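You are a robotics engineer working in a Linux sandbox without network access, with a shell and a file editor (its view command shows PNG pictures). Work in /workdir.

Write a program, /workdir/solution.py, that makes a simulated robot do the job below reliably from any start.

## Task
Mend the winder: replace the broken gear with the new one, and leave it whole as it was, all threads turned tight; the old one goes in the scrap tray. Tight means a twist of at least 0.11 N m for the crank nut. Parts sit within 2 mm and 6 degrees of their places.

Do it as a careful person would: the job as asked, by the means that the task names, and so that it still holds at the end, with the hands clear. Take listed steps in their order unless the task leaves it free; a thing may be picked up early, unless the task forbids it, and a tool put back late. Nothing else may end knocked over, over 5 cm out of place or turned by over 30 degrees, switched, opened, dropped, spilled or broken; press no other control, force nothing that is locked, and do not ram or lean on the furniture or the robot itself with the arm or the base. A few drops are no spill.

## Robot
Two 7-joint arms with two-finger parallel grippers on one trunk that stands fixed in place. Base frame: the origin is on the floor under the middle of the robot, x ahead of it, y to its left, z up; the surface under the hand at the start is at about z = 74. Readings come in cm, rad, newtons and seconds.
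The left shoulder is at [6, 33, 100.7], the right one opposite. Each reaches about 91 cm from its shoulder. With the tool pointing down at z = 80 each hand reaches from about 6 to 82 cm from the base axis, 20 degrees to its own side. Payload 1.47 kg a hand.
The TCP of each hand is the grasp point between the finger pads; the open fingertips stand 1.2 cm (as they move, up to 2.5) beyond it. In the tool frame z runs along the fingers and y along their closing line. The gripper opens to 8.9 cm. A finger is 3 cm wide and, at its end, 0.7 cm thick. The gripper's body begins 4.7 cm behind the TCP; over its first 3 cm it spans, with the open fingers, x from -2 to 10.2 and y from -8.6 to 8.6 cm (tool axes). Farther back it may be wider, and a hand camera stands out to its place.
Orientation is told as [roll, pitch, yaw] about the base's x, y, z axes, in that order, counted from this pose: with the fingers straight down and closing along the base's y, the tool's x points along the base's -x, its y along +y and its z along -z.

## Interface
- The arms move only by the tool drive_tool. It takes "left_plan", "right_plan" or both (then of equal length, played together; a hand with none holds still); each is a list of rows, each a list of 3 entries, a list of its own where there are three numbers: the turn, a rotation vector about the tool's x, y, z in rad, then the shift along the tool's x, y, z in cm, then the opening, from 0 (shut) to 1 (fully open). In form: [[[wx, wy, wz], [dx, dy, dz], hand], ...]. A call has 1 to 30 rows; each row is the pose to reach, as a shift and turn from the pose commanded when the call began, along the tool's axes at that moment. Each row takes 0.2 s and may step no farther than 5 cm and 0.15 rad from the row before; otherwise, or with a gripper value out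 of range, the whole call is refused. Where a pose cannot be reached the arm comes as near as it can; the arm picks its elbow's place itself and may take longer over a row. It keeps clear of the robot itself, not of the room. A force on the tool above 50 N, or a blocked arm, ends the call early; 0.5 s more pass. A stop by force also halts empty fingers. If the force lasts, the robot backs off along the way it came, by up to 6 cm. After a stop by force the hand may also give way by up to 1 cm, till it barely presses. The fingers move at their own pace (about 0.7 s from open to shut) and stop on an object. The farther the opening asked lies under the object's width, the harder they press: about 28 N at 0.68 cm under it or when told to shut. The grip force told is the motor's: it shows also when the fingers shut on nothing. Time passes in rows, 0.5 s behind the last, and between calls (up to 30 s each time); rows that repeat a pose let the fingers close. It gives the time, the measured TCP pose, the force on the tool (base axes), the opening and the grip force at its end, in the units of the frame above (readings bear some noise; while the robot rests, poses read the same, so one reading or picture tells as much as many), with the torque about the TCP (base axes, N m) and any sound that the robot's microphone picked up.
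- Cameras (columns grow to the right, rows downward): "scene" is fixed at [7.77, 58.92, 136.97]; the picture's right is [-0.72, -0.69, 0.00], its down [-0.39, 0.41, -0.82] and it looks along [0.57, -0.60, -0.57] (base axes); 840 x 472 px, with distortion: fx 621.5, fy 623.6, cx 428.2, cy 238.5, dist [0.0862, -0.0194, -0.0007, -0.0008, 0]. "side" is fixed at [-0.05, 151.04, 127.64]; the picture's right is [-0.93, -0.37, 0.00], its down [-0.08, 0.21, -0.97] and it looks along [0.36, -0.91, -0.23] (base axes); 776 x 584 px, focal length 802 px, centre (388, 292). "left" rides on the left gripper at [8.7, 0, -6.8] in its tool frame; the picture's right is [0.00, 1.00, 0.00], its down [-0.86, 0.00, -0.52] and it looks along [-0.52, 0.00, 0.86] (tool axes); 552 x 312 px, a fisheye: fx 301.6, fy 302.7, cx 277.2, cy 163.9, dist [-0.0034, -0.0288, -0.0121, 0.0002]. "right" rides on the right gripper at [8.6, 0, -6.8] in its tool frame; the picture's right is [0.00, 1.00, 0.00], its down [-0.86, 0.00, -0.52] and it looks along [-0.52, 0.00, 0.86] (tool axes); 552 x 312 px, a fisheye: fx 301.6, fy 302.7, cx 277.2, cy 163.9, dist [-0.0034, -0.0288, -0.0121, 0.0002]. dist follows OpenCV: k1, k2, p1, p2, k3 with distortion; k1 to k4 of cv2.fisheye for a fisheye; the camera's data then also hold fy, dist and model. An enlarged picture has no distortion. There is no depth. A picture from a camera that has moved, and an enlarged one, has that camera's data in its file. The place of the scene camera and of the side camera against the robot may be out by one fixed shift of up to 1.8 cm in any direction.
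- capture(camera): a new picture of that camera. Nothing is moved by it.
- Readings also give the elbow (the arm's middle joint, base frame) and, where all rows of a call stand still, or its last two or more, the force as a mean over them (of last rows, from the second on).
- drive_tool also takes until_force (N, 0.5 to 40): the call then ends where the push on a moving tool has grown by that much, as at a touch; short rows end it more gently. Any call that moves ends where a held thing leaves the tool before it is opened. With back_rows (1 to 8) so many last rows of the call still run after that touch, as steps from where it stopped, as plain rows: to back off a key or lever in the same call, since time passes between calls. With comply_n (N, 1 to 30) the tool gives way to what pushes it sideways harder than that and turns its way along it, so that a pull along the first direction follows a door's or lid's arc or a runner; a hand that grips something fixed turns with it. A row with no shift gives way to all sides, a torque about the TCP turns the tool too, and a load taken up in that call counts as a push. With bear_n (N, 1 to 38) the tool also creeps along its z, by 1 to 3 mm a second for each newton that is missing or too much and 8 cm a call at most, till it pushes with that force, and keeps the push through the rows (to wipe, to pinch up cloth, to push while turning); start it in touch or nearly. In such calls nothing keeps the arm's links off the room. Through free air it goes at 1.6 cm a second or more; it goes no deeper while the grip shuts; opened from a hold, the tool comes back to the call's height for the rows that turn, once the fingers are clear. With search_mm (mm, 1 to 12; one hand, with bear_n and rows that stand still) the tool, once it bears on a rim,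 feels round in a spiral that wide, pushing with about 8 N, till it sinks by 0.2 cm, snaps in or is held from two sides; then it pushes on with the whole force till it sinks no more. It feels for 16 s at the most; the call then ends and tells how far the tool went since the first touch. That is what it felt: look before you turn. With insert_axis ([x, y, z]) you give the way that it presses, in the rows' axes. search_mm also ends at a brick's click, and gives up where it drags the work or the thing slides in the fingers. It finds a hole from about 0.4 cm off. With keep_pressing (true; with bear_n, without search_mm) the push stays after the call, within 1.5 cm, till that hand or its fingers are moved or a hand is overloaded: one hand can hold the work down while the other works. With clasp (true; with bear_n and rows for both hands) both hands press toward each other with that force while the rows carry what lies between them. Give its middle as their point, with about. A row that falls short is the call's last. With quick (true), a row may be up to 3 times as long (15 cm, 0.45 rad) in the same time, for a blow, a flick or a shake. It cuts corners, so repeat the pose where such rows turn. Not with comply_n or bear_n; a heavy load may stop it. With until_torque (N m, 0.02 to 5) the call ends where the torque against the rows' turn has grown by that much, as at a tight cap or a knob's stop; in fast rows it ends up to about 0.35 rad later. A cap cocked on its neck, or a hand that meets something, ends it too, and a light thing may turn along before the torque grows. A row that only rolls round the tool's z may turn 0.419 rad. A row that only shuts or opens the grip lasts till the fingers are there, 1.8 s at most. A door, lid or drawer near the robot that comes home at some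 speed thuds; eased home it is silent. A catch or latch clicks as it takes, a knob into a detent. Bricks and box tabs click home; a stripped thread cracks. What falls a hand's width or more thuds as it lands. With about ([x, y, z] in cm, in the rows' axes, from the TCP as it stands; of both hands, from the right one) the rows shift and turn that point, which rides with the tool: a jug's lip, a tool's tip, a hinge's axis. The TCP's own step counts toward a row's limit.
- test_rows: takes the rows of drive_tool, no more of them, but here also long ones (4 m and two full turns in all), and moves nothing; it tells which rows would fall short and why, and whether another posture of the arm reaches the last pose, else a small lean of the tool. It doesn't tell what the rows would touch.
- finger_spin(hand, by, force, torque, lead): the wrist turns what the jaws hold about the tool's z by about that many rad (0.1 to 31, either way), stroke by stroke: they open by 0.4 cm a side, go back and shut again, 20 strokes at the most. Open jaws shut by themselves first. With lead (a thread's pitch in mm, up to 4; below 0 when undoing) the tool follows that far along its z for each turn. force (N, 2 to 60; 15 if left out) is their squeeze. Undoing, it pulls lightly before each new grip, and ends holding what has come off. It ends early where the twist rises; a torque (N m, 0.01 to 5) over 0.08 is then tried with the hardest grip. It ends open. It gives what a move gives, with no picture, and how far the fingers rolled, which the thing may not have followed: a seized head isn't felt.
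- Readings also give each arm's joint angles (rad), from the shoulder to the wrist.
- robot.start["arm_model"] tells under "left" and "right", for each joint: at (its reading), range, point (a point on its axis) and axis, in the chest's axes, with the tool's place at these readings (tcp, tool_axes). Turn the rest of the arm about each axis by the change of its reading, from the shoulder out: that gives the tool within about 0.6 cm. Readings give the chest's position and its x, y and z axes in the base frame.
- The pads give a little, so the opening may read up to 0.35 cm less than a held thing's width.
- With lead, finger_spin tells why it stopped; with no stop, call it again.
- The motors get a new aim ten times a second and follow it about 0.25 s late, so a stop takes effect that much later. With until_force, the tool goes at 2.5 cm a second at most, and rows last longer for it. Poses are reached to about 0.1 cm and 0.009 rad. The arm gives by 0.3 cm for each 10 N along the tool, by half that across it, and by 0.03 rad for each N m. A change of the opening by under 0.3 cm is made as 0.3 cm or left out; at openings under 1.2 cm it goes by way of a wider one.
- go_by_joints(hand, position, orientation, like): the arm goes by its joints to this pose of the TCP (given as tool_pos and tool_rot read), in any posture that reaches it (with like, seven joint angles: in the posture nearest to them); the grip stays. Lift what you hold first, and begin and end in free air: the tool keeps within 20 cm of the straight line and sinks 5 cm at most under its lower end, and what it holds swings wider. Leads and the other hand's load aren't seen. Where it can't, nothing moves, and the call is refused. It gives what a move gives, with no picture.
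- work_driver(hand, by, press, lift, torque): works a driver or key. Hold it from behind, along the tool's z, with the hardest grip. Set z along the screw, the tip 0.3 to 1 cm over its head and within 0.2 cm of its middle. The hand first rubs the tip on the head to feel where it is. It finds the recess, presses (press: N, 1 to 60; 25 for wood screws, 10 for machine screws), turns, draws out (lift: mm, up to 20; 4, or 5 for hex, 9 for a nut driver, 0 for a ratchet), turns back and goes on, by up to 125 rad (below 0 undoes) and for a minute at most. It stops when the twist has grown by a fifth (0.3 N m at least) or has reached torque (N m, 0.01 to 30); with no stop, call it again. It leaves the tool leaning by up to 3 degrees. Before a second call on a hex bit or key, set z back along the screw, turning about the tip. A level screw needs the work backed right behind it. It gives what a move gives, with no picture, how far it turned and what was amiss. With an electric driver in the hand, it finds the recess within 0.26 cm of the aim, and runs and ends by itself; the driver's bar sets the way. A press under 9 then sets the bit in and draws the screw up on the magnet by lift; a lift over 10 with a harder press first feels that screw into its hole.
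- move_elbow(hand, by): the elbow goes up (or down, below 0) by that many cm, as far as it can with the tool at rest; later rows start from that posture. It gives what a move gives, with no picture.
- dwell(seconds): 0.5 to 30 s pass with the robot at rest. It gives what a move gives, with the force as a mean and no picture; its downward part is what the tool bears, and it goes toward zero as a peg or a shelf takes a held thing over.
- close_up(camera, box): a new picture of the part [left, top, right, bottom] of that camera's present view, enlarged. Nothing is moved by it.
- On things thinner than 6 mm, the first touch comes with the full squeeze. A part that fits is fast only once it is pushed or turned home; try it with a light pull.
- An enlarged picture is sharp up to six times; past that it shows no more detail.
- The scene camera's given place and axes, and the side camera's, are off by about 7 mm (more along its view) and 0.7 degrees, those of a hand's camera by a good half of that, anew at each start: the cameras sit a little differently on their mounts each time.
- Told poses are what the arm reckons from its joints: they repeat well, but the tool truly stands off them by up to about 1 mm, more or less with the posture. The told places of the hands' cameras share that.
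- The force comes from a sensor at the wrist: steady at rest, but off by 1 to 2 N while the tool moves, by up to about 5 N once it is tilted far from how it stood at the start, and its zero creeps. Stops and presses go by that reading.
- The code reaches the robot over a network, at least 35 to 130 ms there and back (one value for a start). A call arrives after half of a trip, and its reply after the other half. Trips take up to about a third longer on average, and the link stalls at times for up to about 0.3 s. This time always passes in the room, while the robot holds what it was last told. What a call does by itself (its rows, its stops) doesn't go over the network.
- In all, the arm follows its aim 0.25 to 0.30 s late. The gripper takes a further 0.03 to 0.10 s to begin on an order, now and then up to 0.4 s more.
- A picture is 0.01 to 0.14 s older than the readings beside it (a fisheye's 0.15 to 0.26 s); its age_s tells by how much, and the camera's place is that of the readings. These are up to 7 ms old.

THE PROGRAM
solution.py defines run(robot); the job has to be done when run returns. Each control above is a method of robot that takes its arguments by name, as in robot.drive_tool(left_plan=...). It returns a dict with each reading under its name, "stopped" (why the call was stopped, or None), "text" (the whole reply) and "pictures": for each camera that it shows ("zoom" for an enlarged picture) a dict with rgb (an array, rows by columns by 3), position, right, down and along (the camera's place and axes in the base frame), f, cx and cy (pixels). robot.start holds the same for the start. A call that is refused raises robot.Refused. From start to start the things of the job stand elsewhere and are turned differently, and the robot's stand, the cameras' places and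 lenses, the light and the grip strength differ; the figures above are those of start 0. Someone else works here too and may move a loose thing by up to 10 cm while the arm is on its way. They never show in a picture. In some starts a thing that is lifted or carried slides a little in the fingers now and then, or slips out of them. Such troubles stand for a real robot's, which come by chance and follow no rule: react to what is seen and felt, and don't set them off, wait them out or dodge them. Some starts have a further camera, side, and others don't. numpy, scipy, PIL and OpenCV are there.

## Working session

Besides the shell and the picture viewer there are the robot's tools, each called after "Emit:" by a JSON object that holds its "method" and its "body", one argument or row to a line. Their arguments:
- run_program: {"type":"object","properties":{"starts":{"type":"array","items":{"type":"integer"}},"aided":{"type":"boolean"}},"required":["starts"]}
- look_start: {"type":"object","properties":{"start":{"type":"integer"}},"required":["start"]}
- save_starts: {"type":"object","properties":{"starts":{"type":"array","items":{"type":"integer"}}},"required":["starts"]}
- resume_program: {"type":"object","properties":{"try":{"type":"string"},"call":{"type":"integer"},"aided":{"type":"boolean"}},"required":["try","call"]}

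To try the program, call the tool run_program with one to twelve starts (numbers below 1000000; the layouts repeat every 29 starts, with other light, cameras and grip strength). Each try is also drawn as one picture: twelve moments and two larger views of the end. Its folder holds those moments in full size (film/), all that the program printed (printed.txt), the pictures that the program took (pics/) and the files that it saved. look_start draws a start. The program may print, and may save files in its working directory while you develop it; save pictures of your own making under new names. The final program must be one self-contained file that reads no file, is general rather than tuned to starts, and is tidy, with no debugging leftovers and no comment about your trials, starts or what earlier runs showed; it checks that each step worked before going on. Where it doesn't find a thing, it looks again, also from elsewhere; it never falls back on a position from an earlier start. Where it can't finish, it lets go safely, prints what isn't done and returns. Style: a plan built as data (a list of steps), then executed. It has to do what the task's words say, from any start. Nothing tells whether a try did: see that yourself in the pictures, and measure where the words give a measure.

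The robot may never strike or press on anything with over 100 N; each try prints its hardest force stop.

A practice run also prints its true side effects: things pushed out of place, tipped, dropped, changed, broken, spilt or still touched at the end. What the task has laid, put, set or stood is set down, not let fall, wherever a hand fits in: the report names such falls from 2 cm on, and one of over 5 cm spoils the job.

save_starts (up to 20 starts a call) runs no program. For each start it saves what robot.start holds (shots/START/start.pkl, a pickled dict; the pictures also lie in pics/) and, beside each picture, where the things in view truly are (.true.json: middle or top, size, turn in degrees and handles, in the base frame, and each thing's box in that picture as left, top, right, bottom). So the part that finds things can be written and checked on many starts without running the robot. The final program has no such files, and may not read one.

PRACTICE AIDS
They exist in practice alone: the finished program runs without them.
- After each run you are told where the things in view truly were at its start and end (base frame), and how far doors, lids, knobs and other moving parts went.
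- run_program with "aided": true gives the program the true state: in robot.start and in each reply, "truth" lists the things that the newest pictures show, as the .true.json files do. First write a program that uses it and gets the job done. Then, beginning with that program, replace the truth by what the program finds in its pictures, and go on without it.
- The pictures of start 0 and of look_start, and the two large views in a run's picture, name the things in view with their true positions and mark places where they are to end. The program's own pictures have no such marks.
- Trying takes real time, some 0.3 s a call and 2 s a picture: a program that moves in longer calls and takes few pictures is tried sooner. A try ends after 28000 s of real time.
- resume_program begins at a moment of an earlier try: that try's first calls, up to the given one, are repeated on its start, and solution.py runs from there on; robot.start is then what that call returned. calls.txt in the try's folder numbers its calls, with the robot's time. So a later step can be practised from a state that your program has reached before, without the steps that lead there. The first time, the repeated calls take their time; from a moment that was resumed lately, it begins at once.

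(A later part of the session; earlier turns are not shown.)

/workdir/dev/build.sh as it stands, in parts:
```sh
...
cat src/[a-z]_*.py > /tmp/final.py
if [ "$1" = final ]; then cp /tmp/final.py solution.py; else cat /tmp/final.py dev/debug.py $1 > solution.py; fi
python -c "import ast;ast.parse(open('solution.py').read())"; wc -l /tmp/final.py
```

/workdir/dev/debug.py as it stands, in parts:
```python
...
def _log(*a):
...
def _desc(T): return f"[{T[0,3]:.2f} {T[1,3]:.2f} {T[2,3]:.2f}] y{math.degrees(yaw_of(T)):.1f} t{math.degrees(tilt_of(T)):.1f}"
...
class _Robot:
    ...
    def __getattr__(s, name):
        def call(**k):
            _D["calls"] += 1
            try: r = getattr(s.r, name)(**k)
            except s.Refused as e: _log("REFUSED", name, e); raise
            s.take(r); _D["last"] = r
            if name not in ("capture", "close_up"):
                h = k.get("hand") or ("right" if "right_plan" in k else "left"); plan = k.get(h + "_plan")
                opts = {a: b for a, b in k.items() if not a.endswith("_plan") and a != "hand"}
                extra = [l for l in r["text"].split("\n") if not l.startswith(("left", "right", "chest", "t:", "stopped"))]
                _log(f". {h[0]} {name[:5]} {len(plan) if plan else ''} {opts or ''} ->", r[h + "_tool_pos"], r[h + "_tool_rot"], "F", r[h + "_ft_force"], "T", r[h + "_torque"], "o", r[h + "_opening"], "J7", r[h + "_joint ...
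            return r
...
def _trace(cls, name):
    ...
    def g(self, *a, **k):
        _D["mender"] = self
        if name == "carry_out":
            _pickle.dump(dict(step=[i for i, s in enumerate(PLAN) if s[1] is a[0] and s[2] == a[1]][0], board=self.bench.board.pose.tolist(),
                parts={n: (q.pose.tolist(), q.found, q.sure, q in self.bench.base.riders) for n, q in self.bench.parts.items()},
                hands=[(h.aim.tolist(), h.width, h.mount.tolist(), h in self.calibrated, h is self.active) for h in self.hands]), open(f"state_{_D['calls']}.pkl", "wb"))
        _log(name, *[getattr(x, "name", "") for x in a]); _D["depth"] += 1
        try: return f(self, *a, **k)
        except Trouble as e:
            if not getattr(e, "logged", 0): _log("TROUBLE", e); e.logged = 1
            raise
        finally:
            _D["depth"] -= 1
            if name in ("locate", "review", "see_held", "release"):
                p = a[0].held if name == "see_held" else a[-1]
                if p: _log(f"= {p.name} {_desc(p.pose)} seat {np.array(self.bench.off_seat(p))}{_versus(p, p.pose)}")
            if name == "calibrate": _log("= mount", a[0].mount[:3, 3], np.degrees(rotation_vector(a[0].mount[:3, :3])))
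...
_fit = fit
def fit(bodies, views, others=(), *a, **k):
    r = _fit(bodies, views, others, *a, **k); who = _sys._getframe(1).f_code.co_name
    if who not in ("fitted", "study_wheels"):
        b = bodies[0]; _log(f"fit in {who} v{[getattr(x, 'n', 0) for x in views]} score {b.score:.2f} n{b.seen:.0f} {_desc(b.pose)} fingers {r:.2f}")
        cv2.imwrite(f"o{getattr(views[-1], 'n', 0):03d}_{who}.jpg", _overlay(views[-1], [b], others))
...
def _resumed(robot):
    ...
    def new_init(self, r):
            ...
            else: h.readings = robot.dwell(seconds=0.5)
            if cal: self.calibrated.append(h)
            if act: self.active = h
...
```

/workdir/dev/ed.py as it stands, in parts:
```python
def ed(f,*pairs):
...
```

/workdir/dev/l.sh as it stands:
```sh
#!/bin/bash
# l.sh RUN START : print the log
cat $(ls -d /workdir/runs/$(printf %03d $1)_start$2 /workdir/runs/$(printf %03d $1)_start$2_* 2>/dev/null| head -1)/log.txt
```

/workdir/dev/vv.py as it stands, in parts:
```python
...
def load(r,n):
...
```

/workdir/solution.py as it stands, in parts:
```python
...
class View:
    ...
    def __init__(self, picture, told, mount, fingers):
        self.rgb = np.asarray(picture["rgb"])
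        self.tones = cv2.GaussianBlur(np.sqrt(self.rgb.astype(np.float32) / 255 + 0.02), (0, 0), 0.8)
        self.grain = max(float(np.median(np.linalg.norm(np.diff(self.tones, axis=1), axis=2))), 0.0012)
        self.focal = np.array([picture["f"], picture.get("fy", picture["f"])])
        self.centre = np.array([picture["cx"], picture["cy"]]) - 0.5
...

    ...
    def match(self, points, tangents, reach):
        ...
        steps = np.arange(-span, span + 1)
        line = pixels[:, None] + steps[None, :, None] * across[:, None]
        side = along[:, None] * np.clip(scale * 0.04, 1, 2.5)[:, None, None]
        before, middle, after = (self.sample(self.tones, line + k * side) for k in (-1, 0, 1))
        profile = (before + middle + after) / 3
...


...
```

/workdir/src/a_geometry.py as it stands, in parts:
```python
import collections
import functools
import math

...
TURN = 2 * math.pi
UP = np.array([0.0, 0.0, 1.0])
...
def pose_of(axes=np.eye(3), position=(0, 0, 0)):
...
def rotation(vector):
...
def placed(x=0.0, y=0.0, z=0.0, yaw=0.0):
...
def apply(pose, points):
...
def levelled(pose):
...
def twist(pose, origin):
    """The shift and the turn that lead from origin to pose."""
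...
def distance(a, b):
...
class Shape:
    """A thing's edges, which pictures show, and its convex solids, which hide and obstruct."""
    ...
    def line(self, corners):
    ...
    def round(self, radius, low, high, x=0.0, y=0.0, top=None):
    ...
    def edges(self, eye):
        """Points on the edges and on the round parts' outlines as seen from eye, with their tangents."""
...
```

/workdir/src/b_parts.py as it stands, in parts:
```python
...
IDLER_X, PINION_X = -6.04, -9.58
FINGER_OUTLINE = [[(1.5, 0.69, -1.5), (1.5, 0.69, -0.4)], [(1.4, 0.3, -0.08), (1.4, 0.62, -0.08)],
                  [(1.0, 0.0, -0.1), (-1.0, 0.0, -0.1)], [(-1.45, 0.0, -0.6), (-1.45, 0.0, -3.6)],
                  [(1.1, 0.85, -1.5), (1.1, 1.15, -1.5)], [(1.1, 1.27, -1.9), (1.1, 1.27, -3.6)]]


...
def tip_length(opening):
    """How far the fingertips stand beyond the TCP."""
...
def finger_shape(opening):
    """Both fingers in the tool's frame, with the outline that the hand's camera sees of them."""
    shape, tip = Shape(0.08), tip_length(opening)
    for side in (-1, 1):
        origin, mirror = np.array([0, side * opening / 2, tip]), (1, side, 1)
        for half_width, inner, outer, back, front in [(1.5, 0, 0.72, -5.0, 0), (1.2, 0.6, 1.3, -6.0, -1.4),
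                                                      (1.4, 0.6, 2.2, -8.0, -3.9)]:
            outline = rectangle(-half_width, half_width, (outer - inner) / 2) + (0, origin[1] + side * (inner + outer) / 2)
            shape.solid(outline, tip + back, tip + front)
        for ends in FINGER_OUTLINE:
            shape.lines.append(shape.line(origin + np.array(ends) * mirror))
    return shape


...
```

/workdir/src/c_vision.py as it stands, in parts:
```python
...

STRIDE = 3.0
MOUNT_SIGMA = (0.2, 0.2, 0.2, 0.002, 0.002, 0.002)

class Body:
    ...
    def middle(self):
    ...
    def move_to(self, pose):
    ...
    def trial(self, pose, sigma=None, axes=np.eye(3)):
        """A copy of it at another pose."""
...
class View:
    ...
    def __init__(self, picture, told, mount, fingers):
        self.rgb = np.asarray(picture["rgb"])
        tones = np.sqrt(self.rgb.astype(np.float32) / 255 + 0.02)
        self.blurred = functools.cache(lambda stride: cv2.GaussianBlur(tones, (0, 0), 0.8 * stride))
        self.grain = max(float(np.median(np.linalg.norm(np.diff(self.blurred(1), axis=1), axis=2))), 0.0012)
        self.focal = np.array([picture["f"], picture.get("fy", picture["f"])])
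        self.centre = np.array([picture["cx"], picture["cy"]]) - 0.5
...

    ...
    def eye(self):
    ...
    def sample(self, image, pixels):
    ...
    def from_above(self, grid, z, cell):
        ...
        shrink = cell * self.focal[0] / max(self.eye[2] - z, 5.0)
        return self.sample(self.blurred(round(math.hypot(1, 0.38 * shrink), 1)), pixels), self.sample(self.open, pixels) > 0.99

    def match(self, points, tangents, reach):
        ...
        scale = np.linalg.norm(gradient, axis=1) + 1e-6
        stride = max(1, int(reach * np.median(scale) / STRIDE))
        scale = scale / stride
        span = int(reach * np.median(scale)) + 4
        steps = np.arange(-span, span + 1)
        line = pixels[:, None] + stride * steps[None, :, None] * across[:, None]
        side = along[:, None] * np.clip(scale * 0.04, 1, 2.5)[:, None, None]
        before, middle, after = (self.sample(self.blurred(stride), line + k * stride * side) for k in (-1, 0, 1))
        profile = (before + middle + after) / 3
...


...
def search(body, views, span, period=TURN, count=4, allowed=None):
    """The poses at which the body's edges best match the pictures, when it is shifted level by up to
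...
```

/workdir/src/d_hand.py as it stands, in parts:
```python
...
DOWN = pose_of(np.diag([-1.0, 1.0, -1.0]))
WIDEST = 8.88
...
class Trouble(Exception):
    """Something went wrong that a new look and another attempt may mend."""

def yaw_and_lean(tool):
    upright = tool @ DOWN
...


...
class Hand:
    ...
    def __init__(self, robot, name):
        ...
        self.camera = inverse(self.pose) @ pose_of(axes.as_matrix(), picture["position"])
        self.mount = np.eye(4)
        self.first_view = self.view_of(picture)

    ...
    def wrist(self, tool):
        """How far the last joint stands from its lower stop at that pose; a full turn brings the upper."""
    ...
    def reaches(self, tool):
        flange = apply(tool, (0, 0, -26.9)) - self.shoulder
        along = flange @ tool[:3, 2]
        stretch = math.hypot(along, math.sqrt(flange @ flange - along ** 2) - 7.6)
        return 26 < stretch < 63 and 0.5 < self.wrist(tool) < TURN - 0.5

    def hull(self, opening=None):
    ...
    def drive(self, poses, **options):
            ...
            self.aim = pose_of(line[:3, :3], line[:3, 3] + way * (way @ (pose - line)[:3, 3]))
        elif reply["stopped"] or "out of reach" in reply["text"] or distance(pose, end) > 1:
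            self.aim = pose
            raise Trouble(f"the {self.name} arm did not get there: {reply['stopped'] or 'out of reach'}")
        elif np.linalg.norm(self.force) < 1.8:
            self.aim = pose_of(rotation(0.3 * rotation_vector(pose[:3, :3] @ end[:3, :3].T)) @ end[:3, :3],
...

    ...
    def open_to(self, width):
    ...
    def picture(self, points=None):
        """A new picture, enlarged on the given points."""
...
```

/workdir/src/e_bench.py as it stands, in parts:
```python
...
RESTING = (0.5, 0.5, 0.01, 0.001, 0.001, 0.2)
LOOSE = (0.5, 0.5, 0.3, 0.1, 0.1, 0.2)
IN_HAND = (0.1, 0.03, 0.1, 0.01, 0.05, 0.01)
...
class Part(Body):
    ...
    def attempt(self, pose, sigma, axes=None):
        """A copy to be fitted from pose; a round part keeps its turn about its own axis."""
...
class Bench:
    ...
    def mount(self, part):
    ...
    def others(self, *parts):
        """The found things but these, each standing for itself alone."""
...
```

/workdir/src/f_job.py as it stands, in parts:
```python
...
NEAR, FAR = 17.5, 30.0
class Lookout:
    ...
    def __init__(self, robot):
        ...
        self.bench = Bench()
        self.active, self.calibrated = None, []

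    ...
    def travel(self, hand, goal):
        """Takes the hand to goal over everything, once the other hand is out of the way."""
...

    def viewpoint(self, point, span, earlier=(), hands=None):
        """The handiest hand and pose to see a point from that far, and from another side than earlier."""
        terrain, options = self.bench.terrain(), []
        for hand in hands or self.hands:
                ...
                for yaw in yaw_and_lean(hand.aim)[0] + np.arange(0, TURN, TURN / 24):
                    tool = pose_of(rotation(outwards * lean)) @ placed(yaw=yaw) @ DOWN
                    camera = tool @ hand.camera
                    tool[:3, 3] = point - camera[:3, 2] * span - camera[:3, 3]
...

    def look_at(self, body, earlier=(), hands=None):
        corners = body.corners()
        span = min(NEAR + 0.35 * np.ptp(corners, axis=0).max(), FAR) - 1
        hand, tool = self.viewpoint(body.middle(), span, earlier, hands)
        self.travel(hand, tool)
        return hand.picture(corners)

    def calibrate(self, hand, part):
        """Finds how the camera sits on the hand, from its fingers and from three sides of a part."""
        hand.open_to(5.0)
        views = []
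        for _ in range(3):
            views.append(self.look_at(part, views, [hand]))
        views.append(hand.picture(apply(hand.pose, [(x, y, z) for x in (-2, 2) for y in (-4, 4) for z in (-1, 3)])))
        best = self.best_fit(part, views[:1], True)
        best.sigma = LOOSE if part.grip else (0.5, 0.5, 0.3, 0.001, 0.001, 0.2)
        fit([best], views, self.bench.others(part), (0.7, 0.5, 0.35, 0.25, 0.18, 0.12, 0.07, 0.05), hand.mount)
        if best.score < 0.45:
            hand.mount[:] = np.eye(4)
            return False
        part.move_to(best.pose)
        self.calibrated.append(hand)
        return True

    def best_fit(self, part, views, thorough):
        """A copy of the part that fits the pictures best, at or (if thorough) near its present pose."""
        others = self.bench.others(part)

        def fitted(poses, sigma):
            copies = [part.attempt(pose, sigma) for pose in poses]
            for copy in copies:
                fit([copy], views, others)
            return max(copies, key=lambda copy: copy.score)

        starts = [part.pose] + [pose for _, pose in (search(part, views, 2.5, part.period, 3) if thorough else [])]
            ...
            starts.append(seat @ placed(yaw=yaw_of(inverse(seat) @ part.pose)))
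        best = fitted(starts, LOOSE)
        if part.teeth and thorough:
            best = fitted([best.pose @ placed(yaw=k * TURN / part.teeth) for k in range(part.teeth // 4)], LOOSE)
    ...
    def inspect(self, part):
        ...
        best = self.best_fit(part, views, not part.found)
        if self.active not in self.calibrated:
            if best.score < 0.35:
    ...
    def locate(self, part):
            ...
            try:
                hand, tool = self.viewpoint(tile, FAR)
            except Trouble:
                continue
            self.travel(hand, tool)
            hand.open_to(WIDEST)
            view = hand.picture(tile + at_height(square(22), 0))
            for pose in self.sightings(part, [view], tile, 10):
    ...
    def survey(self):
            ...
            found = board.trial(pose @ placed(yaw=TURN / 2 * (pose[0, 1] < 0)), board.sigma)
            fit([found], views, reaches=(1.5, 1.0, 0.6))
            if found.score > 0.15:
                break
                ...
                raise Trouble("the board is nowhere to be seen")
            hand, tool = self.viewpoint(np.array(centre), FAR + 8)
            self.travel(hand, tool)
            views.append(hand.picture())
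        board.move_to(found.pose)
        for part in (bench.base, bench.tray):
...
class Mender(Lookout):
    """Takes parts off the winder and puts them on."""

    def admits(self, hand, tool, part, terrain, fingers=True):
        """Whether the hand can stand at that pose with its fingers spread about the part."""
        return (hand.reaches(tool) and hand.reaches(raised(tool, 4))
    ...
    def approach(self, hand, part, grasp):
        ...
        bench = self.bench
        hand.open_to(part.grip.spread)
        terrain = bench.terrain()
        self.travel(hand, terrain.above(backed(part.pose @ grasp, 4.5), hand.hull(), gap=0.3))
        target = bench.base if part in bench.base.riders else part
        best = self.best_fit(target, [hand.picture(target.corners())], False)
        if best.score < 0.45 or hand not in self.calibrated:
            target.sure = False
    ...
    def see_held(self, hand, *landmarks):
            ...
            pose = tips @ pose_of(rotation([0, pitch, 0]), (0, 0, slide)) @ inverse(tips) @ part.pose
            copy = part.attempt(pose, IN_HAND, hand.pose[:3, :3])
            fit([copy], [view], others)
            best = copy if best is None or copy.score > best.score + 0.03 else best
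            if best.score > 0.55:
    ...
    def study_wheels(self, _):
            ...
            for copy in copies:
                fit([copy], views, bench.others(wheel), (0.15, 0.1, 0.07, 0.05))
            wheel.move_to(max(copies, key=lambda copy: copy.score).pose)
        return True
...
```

```bash
cd /workdir; python - <<'E'
exec(open('dev/ed.py').read())
ed('src/b_parts.py',
'''FINGER_OUTLINE = [[(1.5, 0.69, -1.5), (1.5, 0.69, -0.4)], [(1.4, 0.3, -0.08), (1.4, 0.62, -0.08)],
                  [(1.0, 0.0, -0.1), (-1.0, 0.0, -0.1)], [(-1.45, 0.0, -0.6), (-1.45, 0.0, -3.6)],
                  [(1.1, 0.85, -1.5), (1.1, 1.15, -1.5)], [(1.1, 1.27, -1.9), (1.1, 1.27, -3.6)]]
''','',
'''    """Both fingers in the tool's frame, with the outline that the hand's camera sees of them."""
    shape, tip = Shape(0.08), tip_length(opening)
    for side in (-1, 1):
        origin, mirror = np.array([0, side * opening / 2, tip]), (1, side, 1)
''','''    """Both fingers, in the tool's frame."""
    shape, tip = Shape(1.0), tip_length(opening)
    for side in (-1, 1):
''',
'''(0, origin[1] + side * (inner + outer) / 2)''','''(0, side * (opening + inner + outer) / 2)''',
'''        for ends in FINGER_OUTLINE:
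            shape.lines.append(shape.line(origin + np.array(ends) * mirror))
''','')
ed('src/c_vision.py',
'STRIDE = 3.0\n','',
'''        tones = np.sqrt(self.rgb.astype(np.float32) / 255 + 0.02)
        self.blurred = functools.cache(lambda stride: cv2.GaussianBlur(tones, (0, 0), 0.8 * stride))
        self.grain = max(float(np.median(np.linalg.norm(np.diff(self.blurred(1), axis=1), axis=2))), 0.0012)
''','''        self.tones = cv2.GaussianBlur(np.sqrt(self.rgb.astype(np.float32) / 255 + 0.02), (0, 0), 0.8)
        self.grain = max(float(np.median(np.linalg.norm(np.diff(self.tones, axis=1), axis=2))), 0.0012)
''',
'''        return self.sample(self.blurred(round(math.hypot(1, 0.38 * shrink), 1)), pixels), self.sample(self.open, pixels) > 0.99
''','''        tones = cv2.GaussianBlur(self.tones, (0, 0), max(0.3 * shrink, 0.1))
        return self.sample(tones, pixels), self.sample(self.open, pixels) > 0.99
''',
'''        stride = max(1, int(reach * np.median(scale) / STRIDE))
        scale = scale / stride
''','',
'pixels[:, None] + stride * steps','pixels[:, None] + steps',
'self.sample(self.blurred(stride), line + k * stride * side)','self.sample(self.tones, line + k * side)')
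ed('src/d_hand.py',
'''def yaw_and_lean(tool):''','''class OutOfReach(Trouble):
    """An arm fell short of a pose."""


def yaw_and_lean(tool):''',
'''        self.mount = np.eye(4)
''','''        self.mount, self.calibrated, self.missed = np.eye(4), False, []
''',
'''        flange = apply(tool, (0, 0, -26.9)) - self.shoulder
        along = flange @ tool[:3, 2]
        stretch = math.hypot(along, math.sqrt(flange @ flange - along ** 2) - 7.6)
        return 26 < stretch < 63 and 0.5 < self.wrist(tool) < TURN - 0.5
''','''        flange = apply(tool, (0, 0, -24.7)) - self.shoulder
        along = flange @ tool[:3, 2]
        stretch = math.hypot(along, math.sqrt(flange @ flange - along ** 2) - 7.6)
        return (26 < stretch < 62.5 and 0.5 < self.wrist(tool) < TURN - 0.5
                and all(np.linalg.norm(twist(tool, pose) * (1, 1, 1, 20, 20, 20)) > 3.5 for pose in self.missed))
''',
'''        elif reply["stopped"] or "out of reach" in reply["text"] or distance(pose, end) > 1:
            self.aim = pose
            raise Trouble(f"the {self.name} arm did not get there: {reply['stopped'] or 'out of reach'}")
''','''        elif reply["stopped"]:
            self.aim = pose
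            raise Trouble(f"the {self.name} arm was stopped: {reply['stopped']}")
        elif distance(pose, end) > (0.25 if "out of reach" in reply["text"] else 1):
            self.aim = pose
            self.missed.append(end)
            raise OutOfReach(f"the {self.name} arm fell short")
''')
ed('src/a_geometry.py','import collections\n','import collections\nimport contextlib\n')
ed('src/f_job.py',
'self.active, self.calibrated = None, []','self.active = None',
'''    def viewpoint(self, point, span, earlier=(), hands=None):
        """The handiest hand and pose to see a point from that far, and from another side than earlier."""
''','''    def viewpoint(self, point, span, earlier=(), hands=None, pitch=0.0):
        """The handiest hand and pose to see a point from that far, and from another side than earlier."""
''',
'''@ placed(yaw=yaw) @ DOWN
                    camera''','''@ placed(yaw=yaw) @ DOWN @ pose_of(rotation([0, pitch, 0]))
                    camera''',
'''    def look_at(self, body, earlier=(), hands=None):
        corners = body.corners()
        span = min(NEAR + 0.35 * np.ptp(corners, axis=0).max(), FAR) - 1
        hand, tool = self.viewpoint(body.middle(), span, earlier, hands)
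        self.travel(hand, tool)
        return hand.picture(corners)
''','''    def face(self, point, span, earlier=(), hands=None, pitch=0.0):
        """Brings a hand's camera before a point, as nearly as the arm can; gives that hand."""
        hand, tool = self.viewpoint(point, span, earlier, hands, pitch)
        with contextlib.suppress(OutOfReach):
            self.travel(hand, tool)
        return hand

    def look_at(self, body, earlier=(), hands=None, pitch=0.0):
        corners = body.edges(body.middle() + 30 * UP)[0]
        span = NEAR + 0.35 * np.ptp(corners, axis=0).max() + 12 * abs(pitch)
        return self.face(body.middle(), span, earlier, hands, pitch).picture(corners)
''')
s=open('src/f_job.py').read()
a=s.index('    def calibrate('); b=s.index('    def best_fit(')
s=s[:a]+'''    def calibrate(self, hand, part):
        """Finds how the camera sits on the hand: only at its true place do all sides show the part alike."""
        hand.open_to(WIDEST)
        views, copies = [], []
        for pitch in (0, 0, 0, 0.35):
            views.append(self.look_at(part, views, [hand], pitch))
            copies.append(self.best_fit(part, views[-1:], True))
            if copies[-1].score > 0.4:
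                part.move_to(copies[-1].pose)
        good = [(view, copy) for view, copy in zip(views, copies) if copy.score > 0.4]
        if len(good) < 3:
            return False
        rows = np.vstack([np.hstack([np.eye(3), -view.told[:3, :3]]) for view, _ in good] + [0.1 * np.eye(6)[3:]])
        places = np.concatenate([copy.pose[:3, 3] for _, copy in good] + [np.zeros(3)])
        place, shift = np.linalg.lstsq(rows, places, rcond=None)[0].reshape(2, 3)
        hand.mount[:] = placed(*shift)
        start = pose_of(part.pose[:3, :3], place)
        best = part.attempt(start, LOOSE) if part.grip else part.attempt(levelled(start), LEVEL)
        fit(best, views, self.bench.others(part), mount=hand.mount)
        hand.calibrated = best.score > 0.45
        if hand.calibrated:
            part.move_to(best.pose)
        else:
            hand.mount[:] = np.eye(4)
        return hand.calibrated

'''+s[b:]
open('src/f_job.py','w').write(s)
ed('src/e_bench.py','LOOSE = (','LEVEL = (0.5, 0.5, 0.5, 0.001, 0.001, 0.2)\nLOOSE = (')
ed('src/f_job.py',
'''        def fitted(poses, sigma):
            copies = [part.attempt(pose, sigma) for pose in poses]
            for copy in copies:
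                fit([copy], views, others)
            return max(copies, key=lambda copy: copy.score)
''','''        def fitted(poses, sigma, reach=0.35):
            return max((fit(part.attempt(pose, sigma), views, others, reach) for pose in poses), key=lambda copy: copy.score)
''',
'''        best = fitted(starts, LOOSE)
''','''        best = fitted(starts, LOOSE, 0.35 if part.teeth else 0.9)
''',
'''        if self.active not in self.calibrated:''','''        if not self.active.calibrated:''',
'''            try:
                hand, tool = self.viewpoint(tile, FAR)
            except Trouble:
                continue
            self.travel(hand, tool)
''','''            try:
                hand = self.face(tile, FAR)
            except Trouble:
                continue
''',
'''            fit([found], views, reaches=(1.5, 1.0, 0.6))
''','''            fit(found, views, reach=1.5)
''',
'''            hand, tool = self.viewpoint(np.array(centre), FAR + 8)
            self.travel(hand, tool)
            views.append(hand.picture())
''','''            views.append(self.face(np.array(centre), FAR + 8).picture())
''',
'''        hand.open_to(part.grip.spread)
        terrain = bench.terrain()
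''','''        if not hand.calibrated and not self.calibrate(hand, bench.base if part in bench.base.riders else part):
            raise Trouble(f"the {hand.name} camera does not show the {part.name}")
        hand.open_to(part.grip.spread)
        terrain = bench.terrain()
''',
'best.score < 0.45 or hand not in self.calibrated:','best.score < 0.45:',
'''            copy = part.attempt(pose, IN_HAND, hand.pose[:3, :3])
            fit([copy], [view], others)
''','''            copy = fit(part.attempt(pose, IN_HAND, hand.pose[:3, :3]), [view], others)
''',
'''                fit([copy], views, bench.others(wheel), (0.15, 0.1, 0.07, 0.05))
''','''                fit(copy, views, bench.others(wheel), 0.15)
''',
'''    """Takes parts off the winder and puts them on."""
''','''    """Takes parts off the winder and puts them on."""

    tight = False
''')
ed('dev/debug.py',
'''def fit(bodies, views, others=(), *a, **k):
    r = _fit(bodies, views, others, *a, **k); who = _sys._getframe(1).f_code.co_name
    if who not in ("fitted", "study_wheels"):
        b = bodies[0]; _log(f"fit in {who} v{[getattr(x, 'n', 0) for x in views]} score {b.score:.2f} n{b.seen:.0f} {_desc(b.pose)} fingers {r:.2f}")''',
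'''def fit(b, views, others=(), *a, **k):
    r = _fit(b, views, others, *a, **k); who = _sys._getframe(1).f_code.co_name
    if who not in ("fitted", "<genexpr>", "<listcomp>"):
        _log(f"fit in {who} v{[getattr(x, 'n', 0) for x in views]} score {b.score:.2f} n{b.seen:.0f} {_desc(b.pose)}")''',
'h in self.calibrated, h is','h.calibrated, h is',
'if cal: self.calibrated.append(h)','h.calibrated = cal',
'''"J7", r[h + "_joint angles"][6],''','''"J7", r[h + "_joint angles"][6 if "out of reach" not in r["text"] else slice(7)],''')
E
sed -n '/def survey/,/def admits/p' src/f_job.py | head -5; dev/build.sh; cat > dev/g2.py <<'E'
exec(open('/workdir/dev/vv.py').read().split("if __name__")[0])
import types
for st in range(29):
    s=pickle.load(open(f'shots/{st}/start.pkl','rb')); m=Mender(types.SimpleNamespace(start=s))
    views=[h.first_view for h in m.hands]; board=m.bench.board
    pose = search(board, views, 28, TURN / 2, 1)[0][1]
    found = board.trial(pose @ placed(yaw=TURN / 2 * (pose[0, 1] < 0)), board.sigma); fit(found,views,reach=1.5)
    print(st,round(found.score,2),end='; ')
E
python dev/g2.py
```

```text
    def survey(self):
        """Finds the board, the winder, the tray and the new gear."""
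        bench, board = self.bench, self.bench.board
        views = [hand.first_view for hand in self.hands]
        for centre in [(58, 15, TABLE), (58, -15, TABLE), None]:
1436 /tmp/final.py
0 0.53; 1 0.55; 2 0.38; 3 0.46; 4 0.58; 5 0.52; 6 0.48; 7 0.41; 8 0.37; 9 0.39; 10 0.46; 11 0.49; 12 0.41; 13 0.65; 14 0.48; 15 0.65; 16 0.45; 17 0.51; 18 0.64; 19 0.65; 20 0.64; 21 0.51; 22 0.64; 23 0.62; 24 0.54; 25 0.58; 26 0.6; 27 0.46; 28 0.43; 
```

Emit:
{"method": "run_program", "body": {
  "starts": [0,1,3,4,5,6,7,8],
  "aided": true
}}

```text
start 0: the program ran to its end; ended at 617 s after 260 calls; force stops 0; side effects: none; picture: runs/022_start0/film.png
truly, at the start (base frame, cm): winder base middle [60.4, 18.5, 80.1], turned -119.0 degrees; new gear middle [64.1, -11.7, 76.4], turned -112.0 degrees; gear guard middle [59.8, 17.5, 78.8], turned -119.0 degrees; winder crank middle [57.0, 12.6, 80.7], turned -119.0 degrees; winding cone middle [62.6, 22.5, 83.3], turned -119.0 degrees; crank nut middle [57.9, 14.2, 80.9], turned -119.0 degrees; broken gear middle [57.9, 14.2, 78.3], turned -119.0 degrees; scrap tray top [52.2, -2.5, 75.2], turned -4.0 degrees; scrap tray middle [52.2, -2.5, 75.8], turned -94.0 degrees; winder parts board middle [58.9, 18.3, 74.4], turned -94.0 degrees
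truly, at the end (base frame, cm): winder base middle [60.3, 18.4, 80.1], turned -120.0 degrees; new gear middle [57.9, 14.2, 78.3], turned -120.0 degrees; spindle pinion middle [62.6, 22.5, 78.3], turned -120.0 degrees; gear guard middle [39.5, 19.5, 74.9], turned -94.0 degrees; winder crank middle [66.5, 5.7, 76.9], turned -120.0 degrees; winding cone middle [54.3, 32.5, 79.5], turned -119.0 degrees; crank nut middle [69.1, 13.5, 75.5], turned 57.0 degrees; broken gear middle [52.3, -2.6, 76.8], turned -120.0 degrees; scrap tray top [52.2, -2.5, 75.2], turned -4.0 degrees; winder parts board middle [58.9, 18.3, 74.4], turned -94.0 degrees
the winder is not where it was; looking again
the winder is not where it was; looking again
the winder is not where it was; looking again
the winder is not where it was; looking again
the winder is not where it was; looking again
the winder is not where it was; looking again
Stopped: no attempt with the guard worked. Not done: put the guard on, put the crank on, screw the crank nut tight, put the cone on.
calls 260 pictures 60 t 617 real 904

start 1: the program ran to its end; ended at 537 s after 205 calls; force stops 0; side effects: none; picture: runs/022_start1/film.png
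truly, at the start (base frame, cm): winder base middle [63.8, 19.9, 80.1], turned -93.0 degrees; new gear middle [71.1, -14.5, 76.4], turned 44.0 degrees; gear guard middle [63.7, 18.8, 78.8], turned -93.0 degrees; winder crank middle [63.4, 13.2, 80.7], turned -93.0 degrees; winding cone middle [64.0, 24.6, 83.3], turned -93.0 degrees; crank nut middle [63.5, 15.0, 80.9], turned -93.0 degrees; broken gear middle [63.5, 15.0, 78.3], turned -93.0 degrees; scrap tray top [52.7, -1.8, 75.2], turned 9.0 degrees; scrap tray middle [52.7, -1.8, 75.8], turned -81.0 degrees; winder parts board middle [59.4, 18.7, 74.4], turned -90.0 degrees
truly, at the end (base frame, cm): winder base middle [63.7, 19.9, 80.1], turned -93.0 degrees; new gear middle [63.5, 14.9, 78.3], turned 86.0 degrees; idler gear middle [63.8, 21.0, 77.2], turned -93.0 degrees; spindle pinion middle [64.0, 24.5, 78.3], turned -93.0 degrees; gear guard middle [39.4, 19.2, 74.9], turned -94.0 degrees; winder crank middle [53.3, 11.2, 76.9], turned -94.0 degrees; winding cone middle [57.6, 35.0, 79.5], turned -94.0 degrees; crank nut middle [53.5, 19.1, 75.5], turned 140.0 degrees; broken gear middle [52.8, -1.7, 76.8], turned -93.0 degrees; scrap tray top [52.7, -1.8, 75.2], turned 9.0 degrees; winder parts board middle [59.4, 18.7, 74.4], turned -90.0 degrees
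the guard is not where it was; looking again
the guard is not where it was; looking again
the guard is not where it was; looking again
the guard is not where it was; looking again
the guard is not where it was; looking again
the guard is not where it was; looking again
Stopped: no attempt with the guard worked. Not done: put the guard on, put the crank on, screw the crank nut tight, put the cone on.
calls 205 pictures 50 t 537 real 810

start 3: the program ran to its end; ended at 678 s after 266 calls; force stops 0; side effects: none; picture: runs/022_start3/film.png
truly, at the start (base frame, cm): winder base middle [58.0, 12.2, 80.1], turned -68.0 degrees; new gear middle [63.3, -22.7, 76.4], turned -25.0 degrees; gear guard middle [58.5, 11.1, 78.8], turned -68.0 degrees; winder crank middle [60.6, 5.9, 80.7], turned -68.0 degrees; winding cone middle [56.3, 16.5, 83.3], turned -68.0 degrees; crank nut middle [59.9, 7.6, 80.9], turned -68.0 degrees; broken gear middle [59.9, 7.6, 78.3], turned -68.0 degrees; scrap tray top [51.2, -14.0, 75.2], turned -4.0 degrees; scrap tray middle [51.2, -14.0, 75.8], turned -94.0 degrees; winder parts board middle [58.1, 6.7, 74.4], turned -94.0 degrees
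truly, at the end (base frame, cm): winder base middle [58.0, 12.1, 80.1], turned -68.0 degrees; new gear middle [59.8, 7.5, 78.3], turned 24.0 degrees; gear guard middle [39.3, 12.2, 74.9], turned -94.0 degrees; winder crank middle [52.2, -0.6, 76.9], turned -68.0 degrees; winding cone middle [66.2, 24.4, 79.5], turned -68.0 degrees; crank nut middle [48.8, 7.7, 75.5], turned -85.0 degrees; broken gear middle [51.3, -14.1, 76.8], turned -67.0 degrees; scrap tray top [51.2, -14.0, 75.2], turned -4.0 degrees; scrap tray middle [51.2, -14.0, 75.8], turned -94.0 degrees; lavender soap middle [57.0, 60.0, 75.0], turned -95.0 degrees; folded jumper middle [40.4, 75.5, 78.3], turned -89.0 degrees; cedar ring middle [58.0, 68.0, 74.8], turned 90.0 degrees
the winder is not where it was; looking again
the winder is not where it was; looking again
the winder is not where it was; looking again
the winder is not where it was; looking again
the winder is not where it was; looking again
the winder is not where it was; looking again
Stopped: no attempt with the guard worked. Not done: put the guard on, put the crank on, screw the crank nut tight, put the cone on.
calls 266 pictures 60 t 678 real 1048

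start 4: the program ran to its end; ended at 683 s after 269 calls; force stops 1, the hardest at 50 N; side effects: none; picture: runs/022_start4/film.png
truly, at the start (base frame, cm): winder base middle [61.8, 10.5, 80.1], turned -75.0 degrees; new gear middle [70.9, -32.3, 76.4], turned -132.0 degrees; spindle pinion middle [60.6, 15.0, 78.3], turned -75.0 degrees; gear guard middle [62.1, 9.4, 78.8], turned -75.0 degrees; winder crank middle [63.5, 3.9, 80.7], turned -75.0 degrees; winding cone middle [60.6, 15.0, 83.3], turned -75.0 degrees; crank nut middle [63.1, 5.7, 80.9], turned -75.0 degrees; broken gear middle [63.1, 5.7, 78.3], turned -75.0 degrees; scrap tray top [65.9, -14.9, 75.2], turned -50.0 degrees; winder parts board middle [63.4, -3.7, 74.4], turned -90.0 degrees; scrap tray middle [65.9, -14.9, 75.8], turned -140.0 degrees
truly, at the end (base frame, cm): winder base middle [61.6, 10.3, 80.1], turned -77.0 degrees; new gear middle [62.7, 5.5, 78.3], turned -165.0 degrees; spindle pinion middle [60.6, 14.8, 78.3], turned -77.0 degrees; gear guard middle [44.0, 12.5, 74.9], turned -76.0 degrees; winder crank middle [55.9, -5.5, 76.9], turned -75.0 degrees; winding cone middle [70.1, 24.3, 79.5], turned -75.0 degrees; crank nut middle [53.8, 2.4, 75.5], turned -68.0 degrees; broken gear middle [66.0, -14.8, 76.8], turned -75.0 degrees; scrap tray top [65.9, -14.9, 75.2], turned -50.0 degrees; folded jumper middle [45.4, 65.5, 78.3], turned -89.0 degrees; lavender soap middle [62.0, 50.0, 75.0], turned -95.0 degrees; folded jumper middle [46.0, 66.3, 75.8], turned -91.0 degrees; woollens tray middle [43.5, 68.5, 75.1], turned -90.0 degrees; cedar ring middle [63.0, 58.0, 74.8], turned 90.0 degrees; scrap tray middle [65.9, -14.9, 75.8], turned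 -140.0 degrees
the winder is not where it was; looking again
the guard slipped out of the left hand; looking again
the winder is not where it was; looking again
the winder is not where it was; looking again
the winder is not where it was; looking again
the winder is not where it was; looking again
Stopped: no attempt with the guard worked. Not done: put the guard on, put the crank on, screw the crank nut tight, put the cone on.
calls 269 pictures 66 t 683 real 1003

start 5: the program ran to its end; ended at 630 s after 274 calls; force stops 0; side effects: none; picture: runs/022_start5/film.png
truly, at the start (base frame, cm): winder base middle [55.3, 6.0, 80.1], turned -102.0 degrees; new gear middle [65.8, -27.8, 76.4], turned -23.0 degrees; gear guard middle [55.0, 4.9, 78.8], turned -102.0 degrees; winder crank middle [53.9, -0.6, 80.7], turned -102.0 degrees; winding cone middle [56.2, 10.6, 83.3], turned -102.0 degrees; crank nut middle [54.3, 1.2, 80.9], turned -102.0 degrees; broken gear middle [54.3, 1.2, 78.3], turned -102.0 degrees; scrap tray top [52.0, -25.5, 75.2], turned -104.0 degrees; scrap tray middle [52.0, -25.5, 75.8], turned 166.0 degrees; winder parts board middle [58.0, -0.4, 74.4], turned -94.0 degrees
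truly, at the end (base frame, cm): winder base middle [55.2, 6.0, 80.1], turned -102.0 degrees; new gear middle [54.2, 1.2, 78.3], turned -12.0 degrees; gear guard middle [38.6, 7.1, 74.9], turned -102.0 degrees; winder crank middle [47.5, -9.5, 76.9], turned -102.0 degrees; winding cone middle [63.7, -8.7, 79.5], turned -102.0 degrees; crank nut middle [49.6, 20.3, 75.5], turned -29.0 degrees; broken gear middle [52.0, -25.3, 76.8], turned -102.0 degrees; scrap tray top [52.0, -25.5, 75.2], turned -104.0 degrees; scrap tray middle [52.0, -25.5, 75.8], turned 166.0 degrees; lavender soap middle [57.0, 55.0, 75.0], turned -95.0 degrees; folded jumper middle [40.4, 70.5, 78.3], turned -89.0 degrees; cedar ring middle [58.0, 63.0, 74.8], turned 90.0 degrees; folded jumper middle [41.0, 71.3, 75.8], turned -91.0 degrees; woollens tray middle [38.5, 73.5, 75.1], turned -90.0 degrees
the winder is not where it was; looking again
the winder is not where it was; looking again
the winder is not where it was; looking again
the winder is not where it was; looking again
the winder is not where it was; looking again
the winder is not where it was; looking again
Stopped: no attempt with the guard worked. Not done: put the guard on, put the crank on, screw the crank nut tight, put the cone on.
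calls 274 pictures 67 t 630 real 913

start 6: the program ran to its end; ended at 342 s after 71 calls; force stops 0; side effects: winder crank is still touched; picture: runs/022_start6/film.png
truly, at the start (base frame, cm): winder base middle [58.6, 10.3, 80.1], turned -102.0 degrees; new gear middle [67.0, -15.4, 76.4], turned -51.0 degrees; spindle pinion middle [59.6, 14.9, 78.3], turned -102.0 degrees; gear guard middle [58.4, 9.2, 78.8], turned -102.0 degrees; winder crank middle [57.2, 3.7, 80.7], turned -102.0 degrees; winding cone middle [59.6, 14.9, 83.3], turned -102.0 degrees; crank nut middle [57.6, 5.5, 80.9], turned -102.0 degrees; broken gear middle [57.6, 5.5, 78.3], turned -102.0 degrees; scrap tray top [51.3, -11.7, 75.2], turned -4.0 degrees; winder parts board middle [58.1, 9.0, 74.4], turned -94.0 degrees; scrap tray middle [51.3, -11.7, 75.8], turned -94.0 degrees; winder leaflet middle [85.8, 14.4, 87.3], turned -87.0 degrees
truly, at the end (base frame, cm): winder base middle [58.6, 10.3, 80.1], turned -102.0 degrees; new gear middle [67.0, -15.4, 76.4], turned -51.0 degrees; spindle pinion middle [59.6, 14.8, 78.3], turned -102.0 degrees; gear guard middle [58.4, 9.2, 78.8], turned -102.0 degrees; winder crank middle [37.7, 36.5, 100.0], turned 90.0 degrees; winding cone middle [53.8, 25.9, 79.5], turned -100.0 degrees; crank nut middle [68.8, 8.9, 75.5], turned 129.0 degrees; broken gear middle [57.6, 5.5, 78.3], turned -103.0 degrees; scrap tray top [51.3, -11.8, 75.2], turned -4.0 degrees; scrap tray middle [51.3, -11.8, 75.8], turned -94.0 degrees; lavender soap middle [57.0, 65.0, 75.0], turned -95.0 degrees; winder parts board middle [58.1, 9.0, 74.4], turned -94.0 degrees
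the left arm fell short; looking again
Stopped: the left arm fell short. Not done: take the crank off, take the guard off, lay the broken gear in the scrap tray, see how the small wheels stand, put the new gear on, put the guard on, put the crank on, screw the crank nut tight, put the cone on.
calls 71 pictures 16 t 342 real 623

start 7: the program ran to its end; ended at 568 s after 213 calls; force stops 0; side effects: none; picture: runs/022_start7/film.png
truly, at the start (base frame, cm): winder base middle [62.1, 5.8, 80.1], turned -100.0 degrees; new gear middle [69.8, -21.7, 76.4], turned 96.0 degrees; gear guard middle [61.9, 4.7, 78.8], turned -100.0 degrees; winder crank middle [61.0, -0.9, 80.7], turned -100.0 degrees; winding cone middle [62.8, 10.4, 83.3], turned -100.0 degrees; crank nut middle [61.3, 0.9, 80.9], turned -100.0 degrees; broken gear middle [61.3, 0.9, 78.3], turned -100.0 degrees; scrap tray top [50.7, -18.0, 75.2], turned -64.0 degrees; scrap tray middle [50.7, -18.0, 75.8], turned -154.0 degrees; winder parts board middle [59.1, 0.3, 74.4], turned -93.0 degrees; lavender soap middle [57.0, 55.0, 75.0], turned -95.0 degrees
truly, at the end (base frame, cm): winder base middle [62.0, 5.8, 80.1], turned -100.0 degrees; new gear middle [69.8, -21.7, 76.4], turned 96.0 degrees; idler gear middle [62.2, 6.9, 77.2], turned -100.0 degrees; spindle pinion middle [62.8, 10.4, 78.3], turned -100.0 degrees; gear guard middle [39.2, 6.9, 74.9], turned -100.0 degrees; winder crank middle [50.8, -1.7, 76.9], turned -93.0 degrees; winding cone middle [60.1, 22.0, 79.5], turned -100.0 degrees; crank nut middle [51.2, 6.3, 75.5], turned 32.0 degrees; broken gear middle [41.8, 20.8, 75.6], turned -135.0 degrees; scrap tray top [50.7, -18.0, 75.2],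 turned -64.0 degrees; scrap tray middle [50.7, -18.0, 75.8], turned -154.0 degrees; lavender soap middle [57.0, 55.0, 75.0], turned -95.0 degrees; folded jumper middle [40.4, 70.5, 78.3], turned -89.0 degrees; cedar ring middle [58.0, 63.0, 74.8], turned 90.0 degrees; folded jumper middle [41.0, 71.3, 75.8], turned -91.0 degrees; woollens tray middle [38.5, 73.5, 75.1], turned -90.0 degrees
the left arm fell short; looking again
the left arm fell short; looking again
the left arm fell short; looking again
the left arm fell short; looking again
the left arm fell short; looking again
the left arm fell short; looking again
Stopped: no attempt with the broken gear worked. Not done: lay the broken gear in the scrap tray, see how the small wheels stand, put the new gear on, put the guard on, put the crank on, screw the crank nut tight, put the cone on.
calls 213 pictures 43 t 568 real 880

start 8: the program ran to its end; ended at 605 s after 264 calls; force stops 0; side effects: none; picture: runs/022_start8/film.png
truly, at the start (base frame, cm): winder base middle [55.4, 22.8, 80.1], turned -108.0 degrees; new gear middle [70.1, -9.5, 76.4], turned 33.0 degrees; gear guard middle [55.0, 21.8, 78.8], turned -108.0 degrees; winder crank middle [53.3, 16.5, 80.7], turned -108.0 degrees; winding cone middle [56.9, 27.3, 83.3], turned -108.0 degrees; crank nut middle [53.8, 18.2, 80.9], turned -108.0 degrees; broken gear middle [53.8, 18.2, 78.3], turned -108.0 degrees; scrap tray top [54.1, 4.1, 75.2], turned -87.0 degrees; scrap tray middle [54.1, 4.1, 75.8], turned -177.0 degrees; winder parts board middle [57.7, 17.7, 74.4], turned -85.0 degrees
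truly, at the end (base frame, cm): winder base middle [55.3, 22.8, 80.1], turned -109.0 degrees; new gear middle [53.7, 18.1, 78.3], turned 71.0 degrees; idler gear middle [55.7, 23.9, 77.2], turned -109.0 degrees; spindle pinion middle [56.8, 27.2, 78.3], turned -109.0 degrees; gear guard middle [37.8, 18.5, 74.9], turned -85.0 degrees; winder crank middle [67.5, 23.1, 76.9], turned -85.0 degrees; winding cone middle [53.9, 40.0, 79.5], turned -108.0 degrees; crank nut middle [64.1, 16.6, 75.5], turned -105.0 degrees; broken gear middle [54.1, 4.1, 76.8], turned -109.0 degrees; scrap tray top [54.1, 4.1, 75.2], turned -87.0 degrees; winder parts board middle [57.7, 17.7, 74.4], turned -85.0 degrees
the winder is not where it was; looking again
the winder is not where it was; looking again
the winder is not where it was; looking again
the winder is not where it was; looking again
the winder is not where it was; looking again
the winder is not where it was; looking again
Stopped: no attempt with the guard worked. Not done: put the guard on, put the crank on, screw the crank nut tight, put the cone on.
calls 264 pictures 61 t 605 real 878
```

```bash
cd /workdir; dev/l.sh 22 0 | awk '/carry_out.*new gear/{p=1} p' | cut -c1-230 | head -75
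```

```text
(no output)
```

```bash
cd /workdir; for s in 6 7; do dev/l.sh 22 $s | grep -B3 "fell short" | cut -c1-260 | head -12; done; dev/l.sh 22 4 | grep -B8 -A3 "slipped" | cut -c1-260
```

```text
[ 66   327]   lay left 
[ 67   332]    . l drive 21  -> [66.52, 2.44, 80.13] [0.003, -0.003, 1.986] F [0.4, -0.2, 0.6] T [0.01, 0.07, -0.01] o 1.76 J7 -0.255  
[ 68   334]    . l drive 6  -> [67.85, 2.67, 79.52] [0.005, 0.0, 1.628] F [0.3, -0.2, 0.6] T [0.01, 0.05, 0.0] o 1.76 J7 [3.06, -1.529, -1.529, 0.969, -1.555, 1.632, -0.625]  
[ 68   334]    TROUBLE the left arm fell short
--
[ 69   335]   park left
[ 69   335]    lay left 
[ 70   336]     . l drive 15  -> [67.77, 2.48, 80.54] [0.005, 0.0, 1.681] F [0.2, -0.4, 0.8] T [0.04, 0.03, -0.01] o 1.76 J7 [3.065, -1.491, -1.567, 0.962, -1.501, 1.621, -0.572]  
[ 70   336]     TROUBLE the left arm fell short
[112   403]   . l drive 14 {'until_force': 20} -> [61.19, 0.95, 86.8] [0.0, -0.005, -1.733] F [0.4, -0.7, -0.7] T [0.08, 0.05, 0.01] o 1.39 J7 2.379  
[112   403]  lay left  scrap tray
[113   404]   . l drive 13  -> [57.44, -5.98, 85.3] [0.0, 0.002, -1.731] F [0.1, -0.2, -0.6] T [0.02, 0.03, 0.02] o 1.39 J7 [3.065, -1.347, -1.602, 1.267, -1.349, 1.609, 2.601]  
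[113   404]   TROUBLE the left arm fell short
--
[130   430]   . l drive 3 {'until_force': 20} -> [42.07, 20.89, 79.7] [-0.001, -0.002, 2.971] F [0.2, -0.3, -0.6] T [0.02, 0.03, 0.01] o 1.39 J7 1.087  
[130   430]  lay left  scrap tray
[131   435]   . l drive 24  -> [49.09, -9.99, 84.49] [0.002, 0.002, 2.977] F [0.2, -0.4, -0.9] T [0.03, 0.04, 0.02] o 1.39 J7 [3.058, -1.375, -1.552, 1.492, -1.379, 1.602, 1.251]  
[131   435]   TROUBLE the left arm fell short
--
[148   461]   . l drive 3 {'until_force': 20} -> [41.94, 20.8, 79.59] [-0.002, -0.007, 1.412] F [0.0, -0.6, -0.5] T [0.08, 0.02, 0.01] o 1.39 J7 -0.466  
[148   461]  lay left  scrap tray
[176   536]   . l drive 5  -> [43.55, 13.47, 81.57] [0.012, 0.014, -2.906] F [0.2, 0.1, 0.3] T [-0.01, 0.04, -0.01] o 2.8 J7 0.724  
[177   536]   fit guard v[46] (False,) score 0.70 n413 free [44.83 8.77 74.08] y-76.8 t1.1 | err [0.05 0.07 0.03] dyaw 0.2 tilt 0 0.1s
[178   537]   . l drive 1  -> [43.67, 13.56, 80.65] [0.01, 0.014, -2.906] F [0.0, -0.3, 0.2] T [0.06, 0.01, 0.0] o 2.8 J7 0.724  
[179   540]   . l drive 10 {'until_force': 5} -> [43.65, 13.46, 77.11] [0.01, 0.014, -2.906] F [0.1, -0.2, 0.1] T [0.03, 0.03, 0.0] o 2.8 J7 0.738  
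[179   540]  close_on left guard
[180   541]   . l drive 1  -> [43.73, 13.4, 77.13] [0.01, 0.014, -2.906] F [0.2, -0.2, -0.1] T [0.02, 0.0, 0.0] o 1.0 J7 0.738  
[180   541]  lift left guard
[181   543]   . l drive 3 {'until_force': 20} -> [43.72, 13.43, 78.35] [0.012, 0.012, -2.908] F [-0.2, -1.0, 1.6] T [0.08, 0.11, 0.01] o 0.0 J7 0.731 stopped in row 3 (left hand): the force on the tool passed its limit a stops so far: 1, the hardest at 50 N
[181   543]   TROUBLE the guard slipped out of the left hand
[181   543]  recover
[182   544]   . l drive 1  -> [43.77, 13.42, 78.4] [0.01, 0.012, -2.906] F [0.4, -0.4, 3.5] T [0.09, 0.11, 0.0] o 3.2 J7 0.733  stops so far: 1, the hardest at 50 N
[183   545]   . l drive 3  -> [43.78, 13.45, 80.34] [0.012, 0.014, -2.906] F [0.3, 0.0, 0.0] T [0.01, 0.06, -0.01] o 3.2 J7 0.724  stops so far: 1, the hardest at 50 N
```

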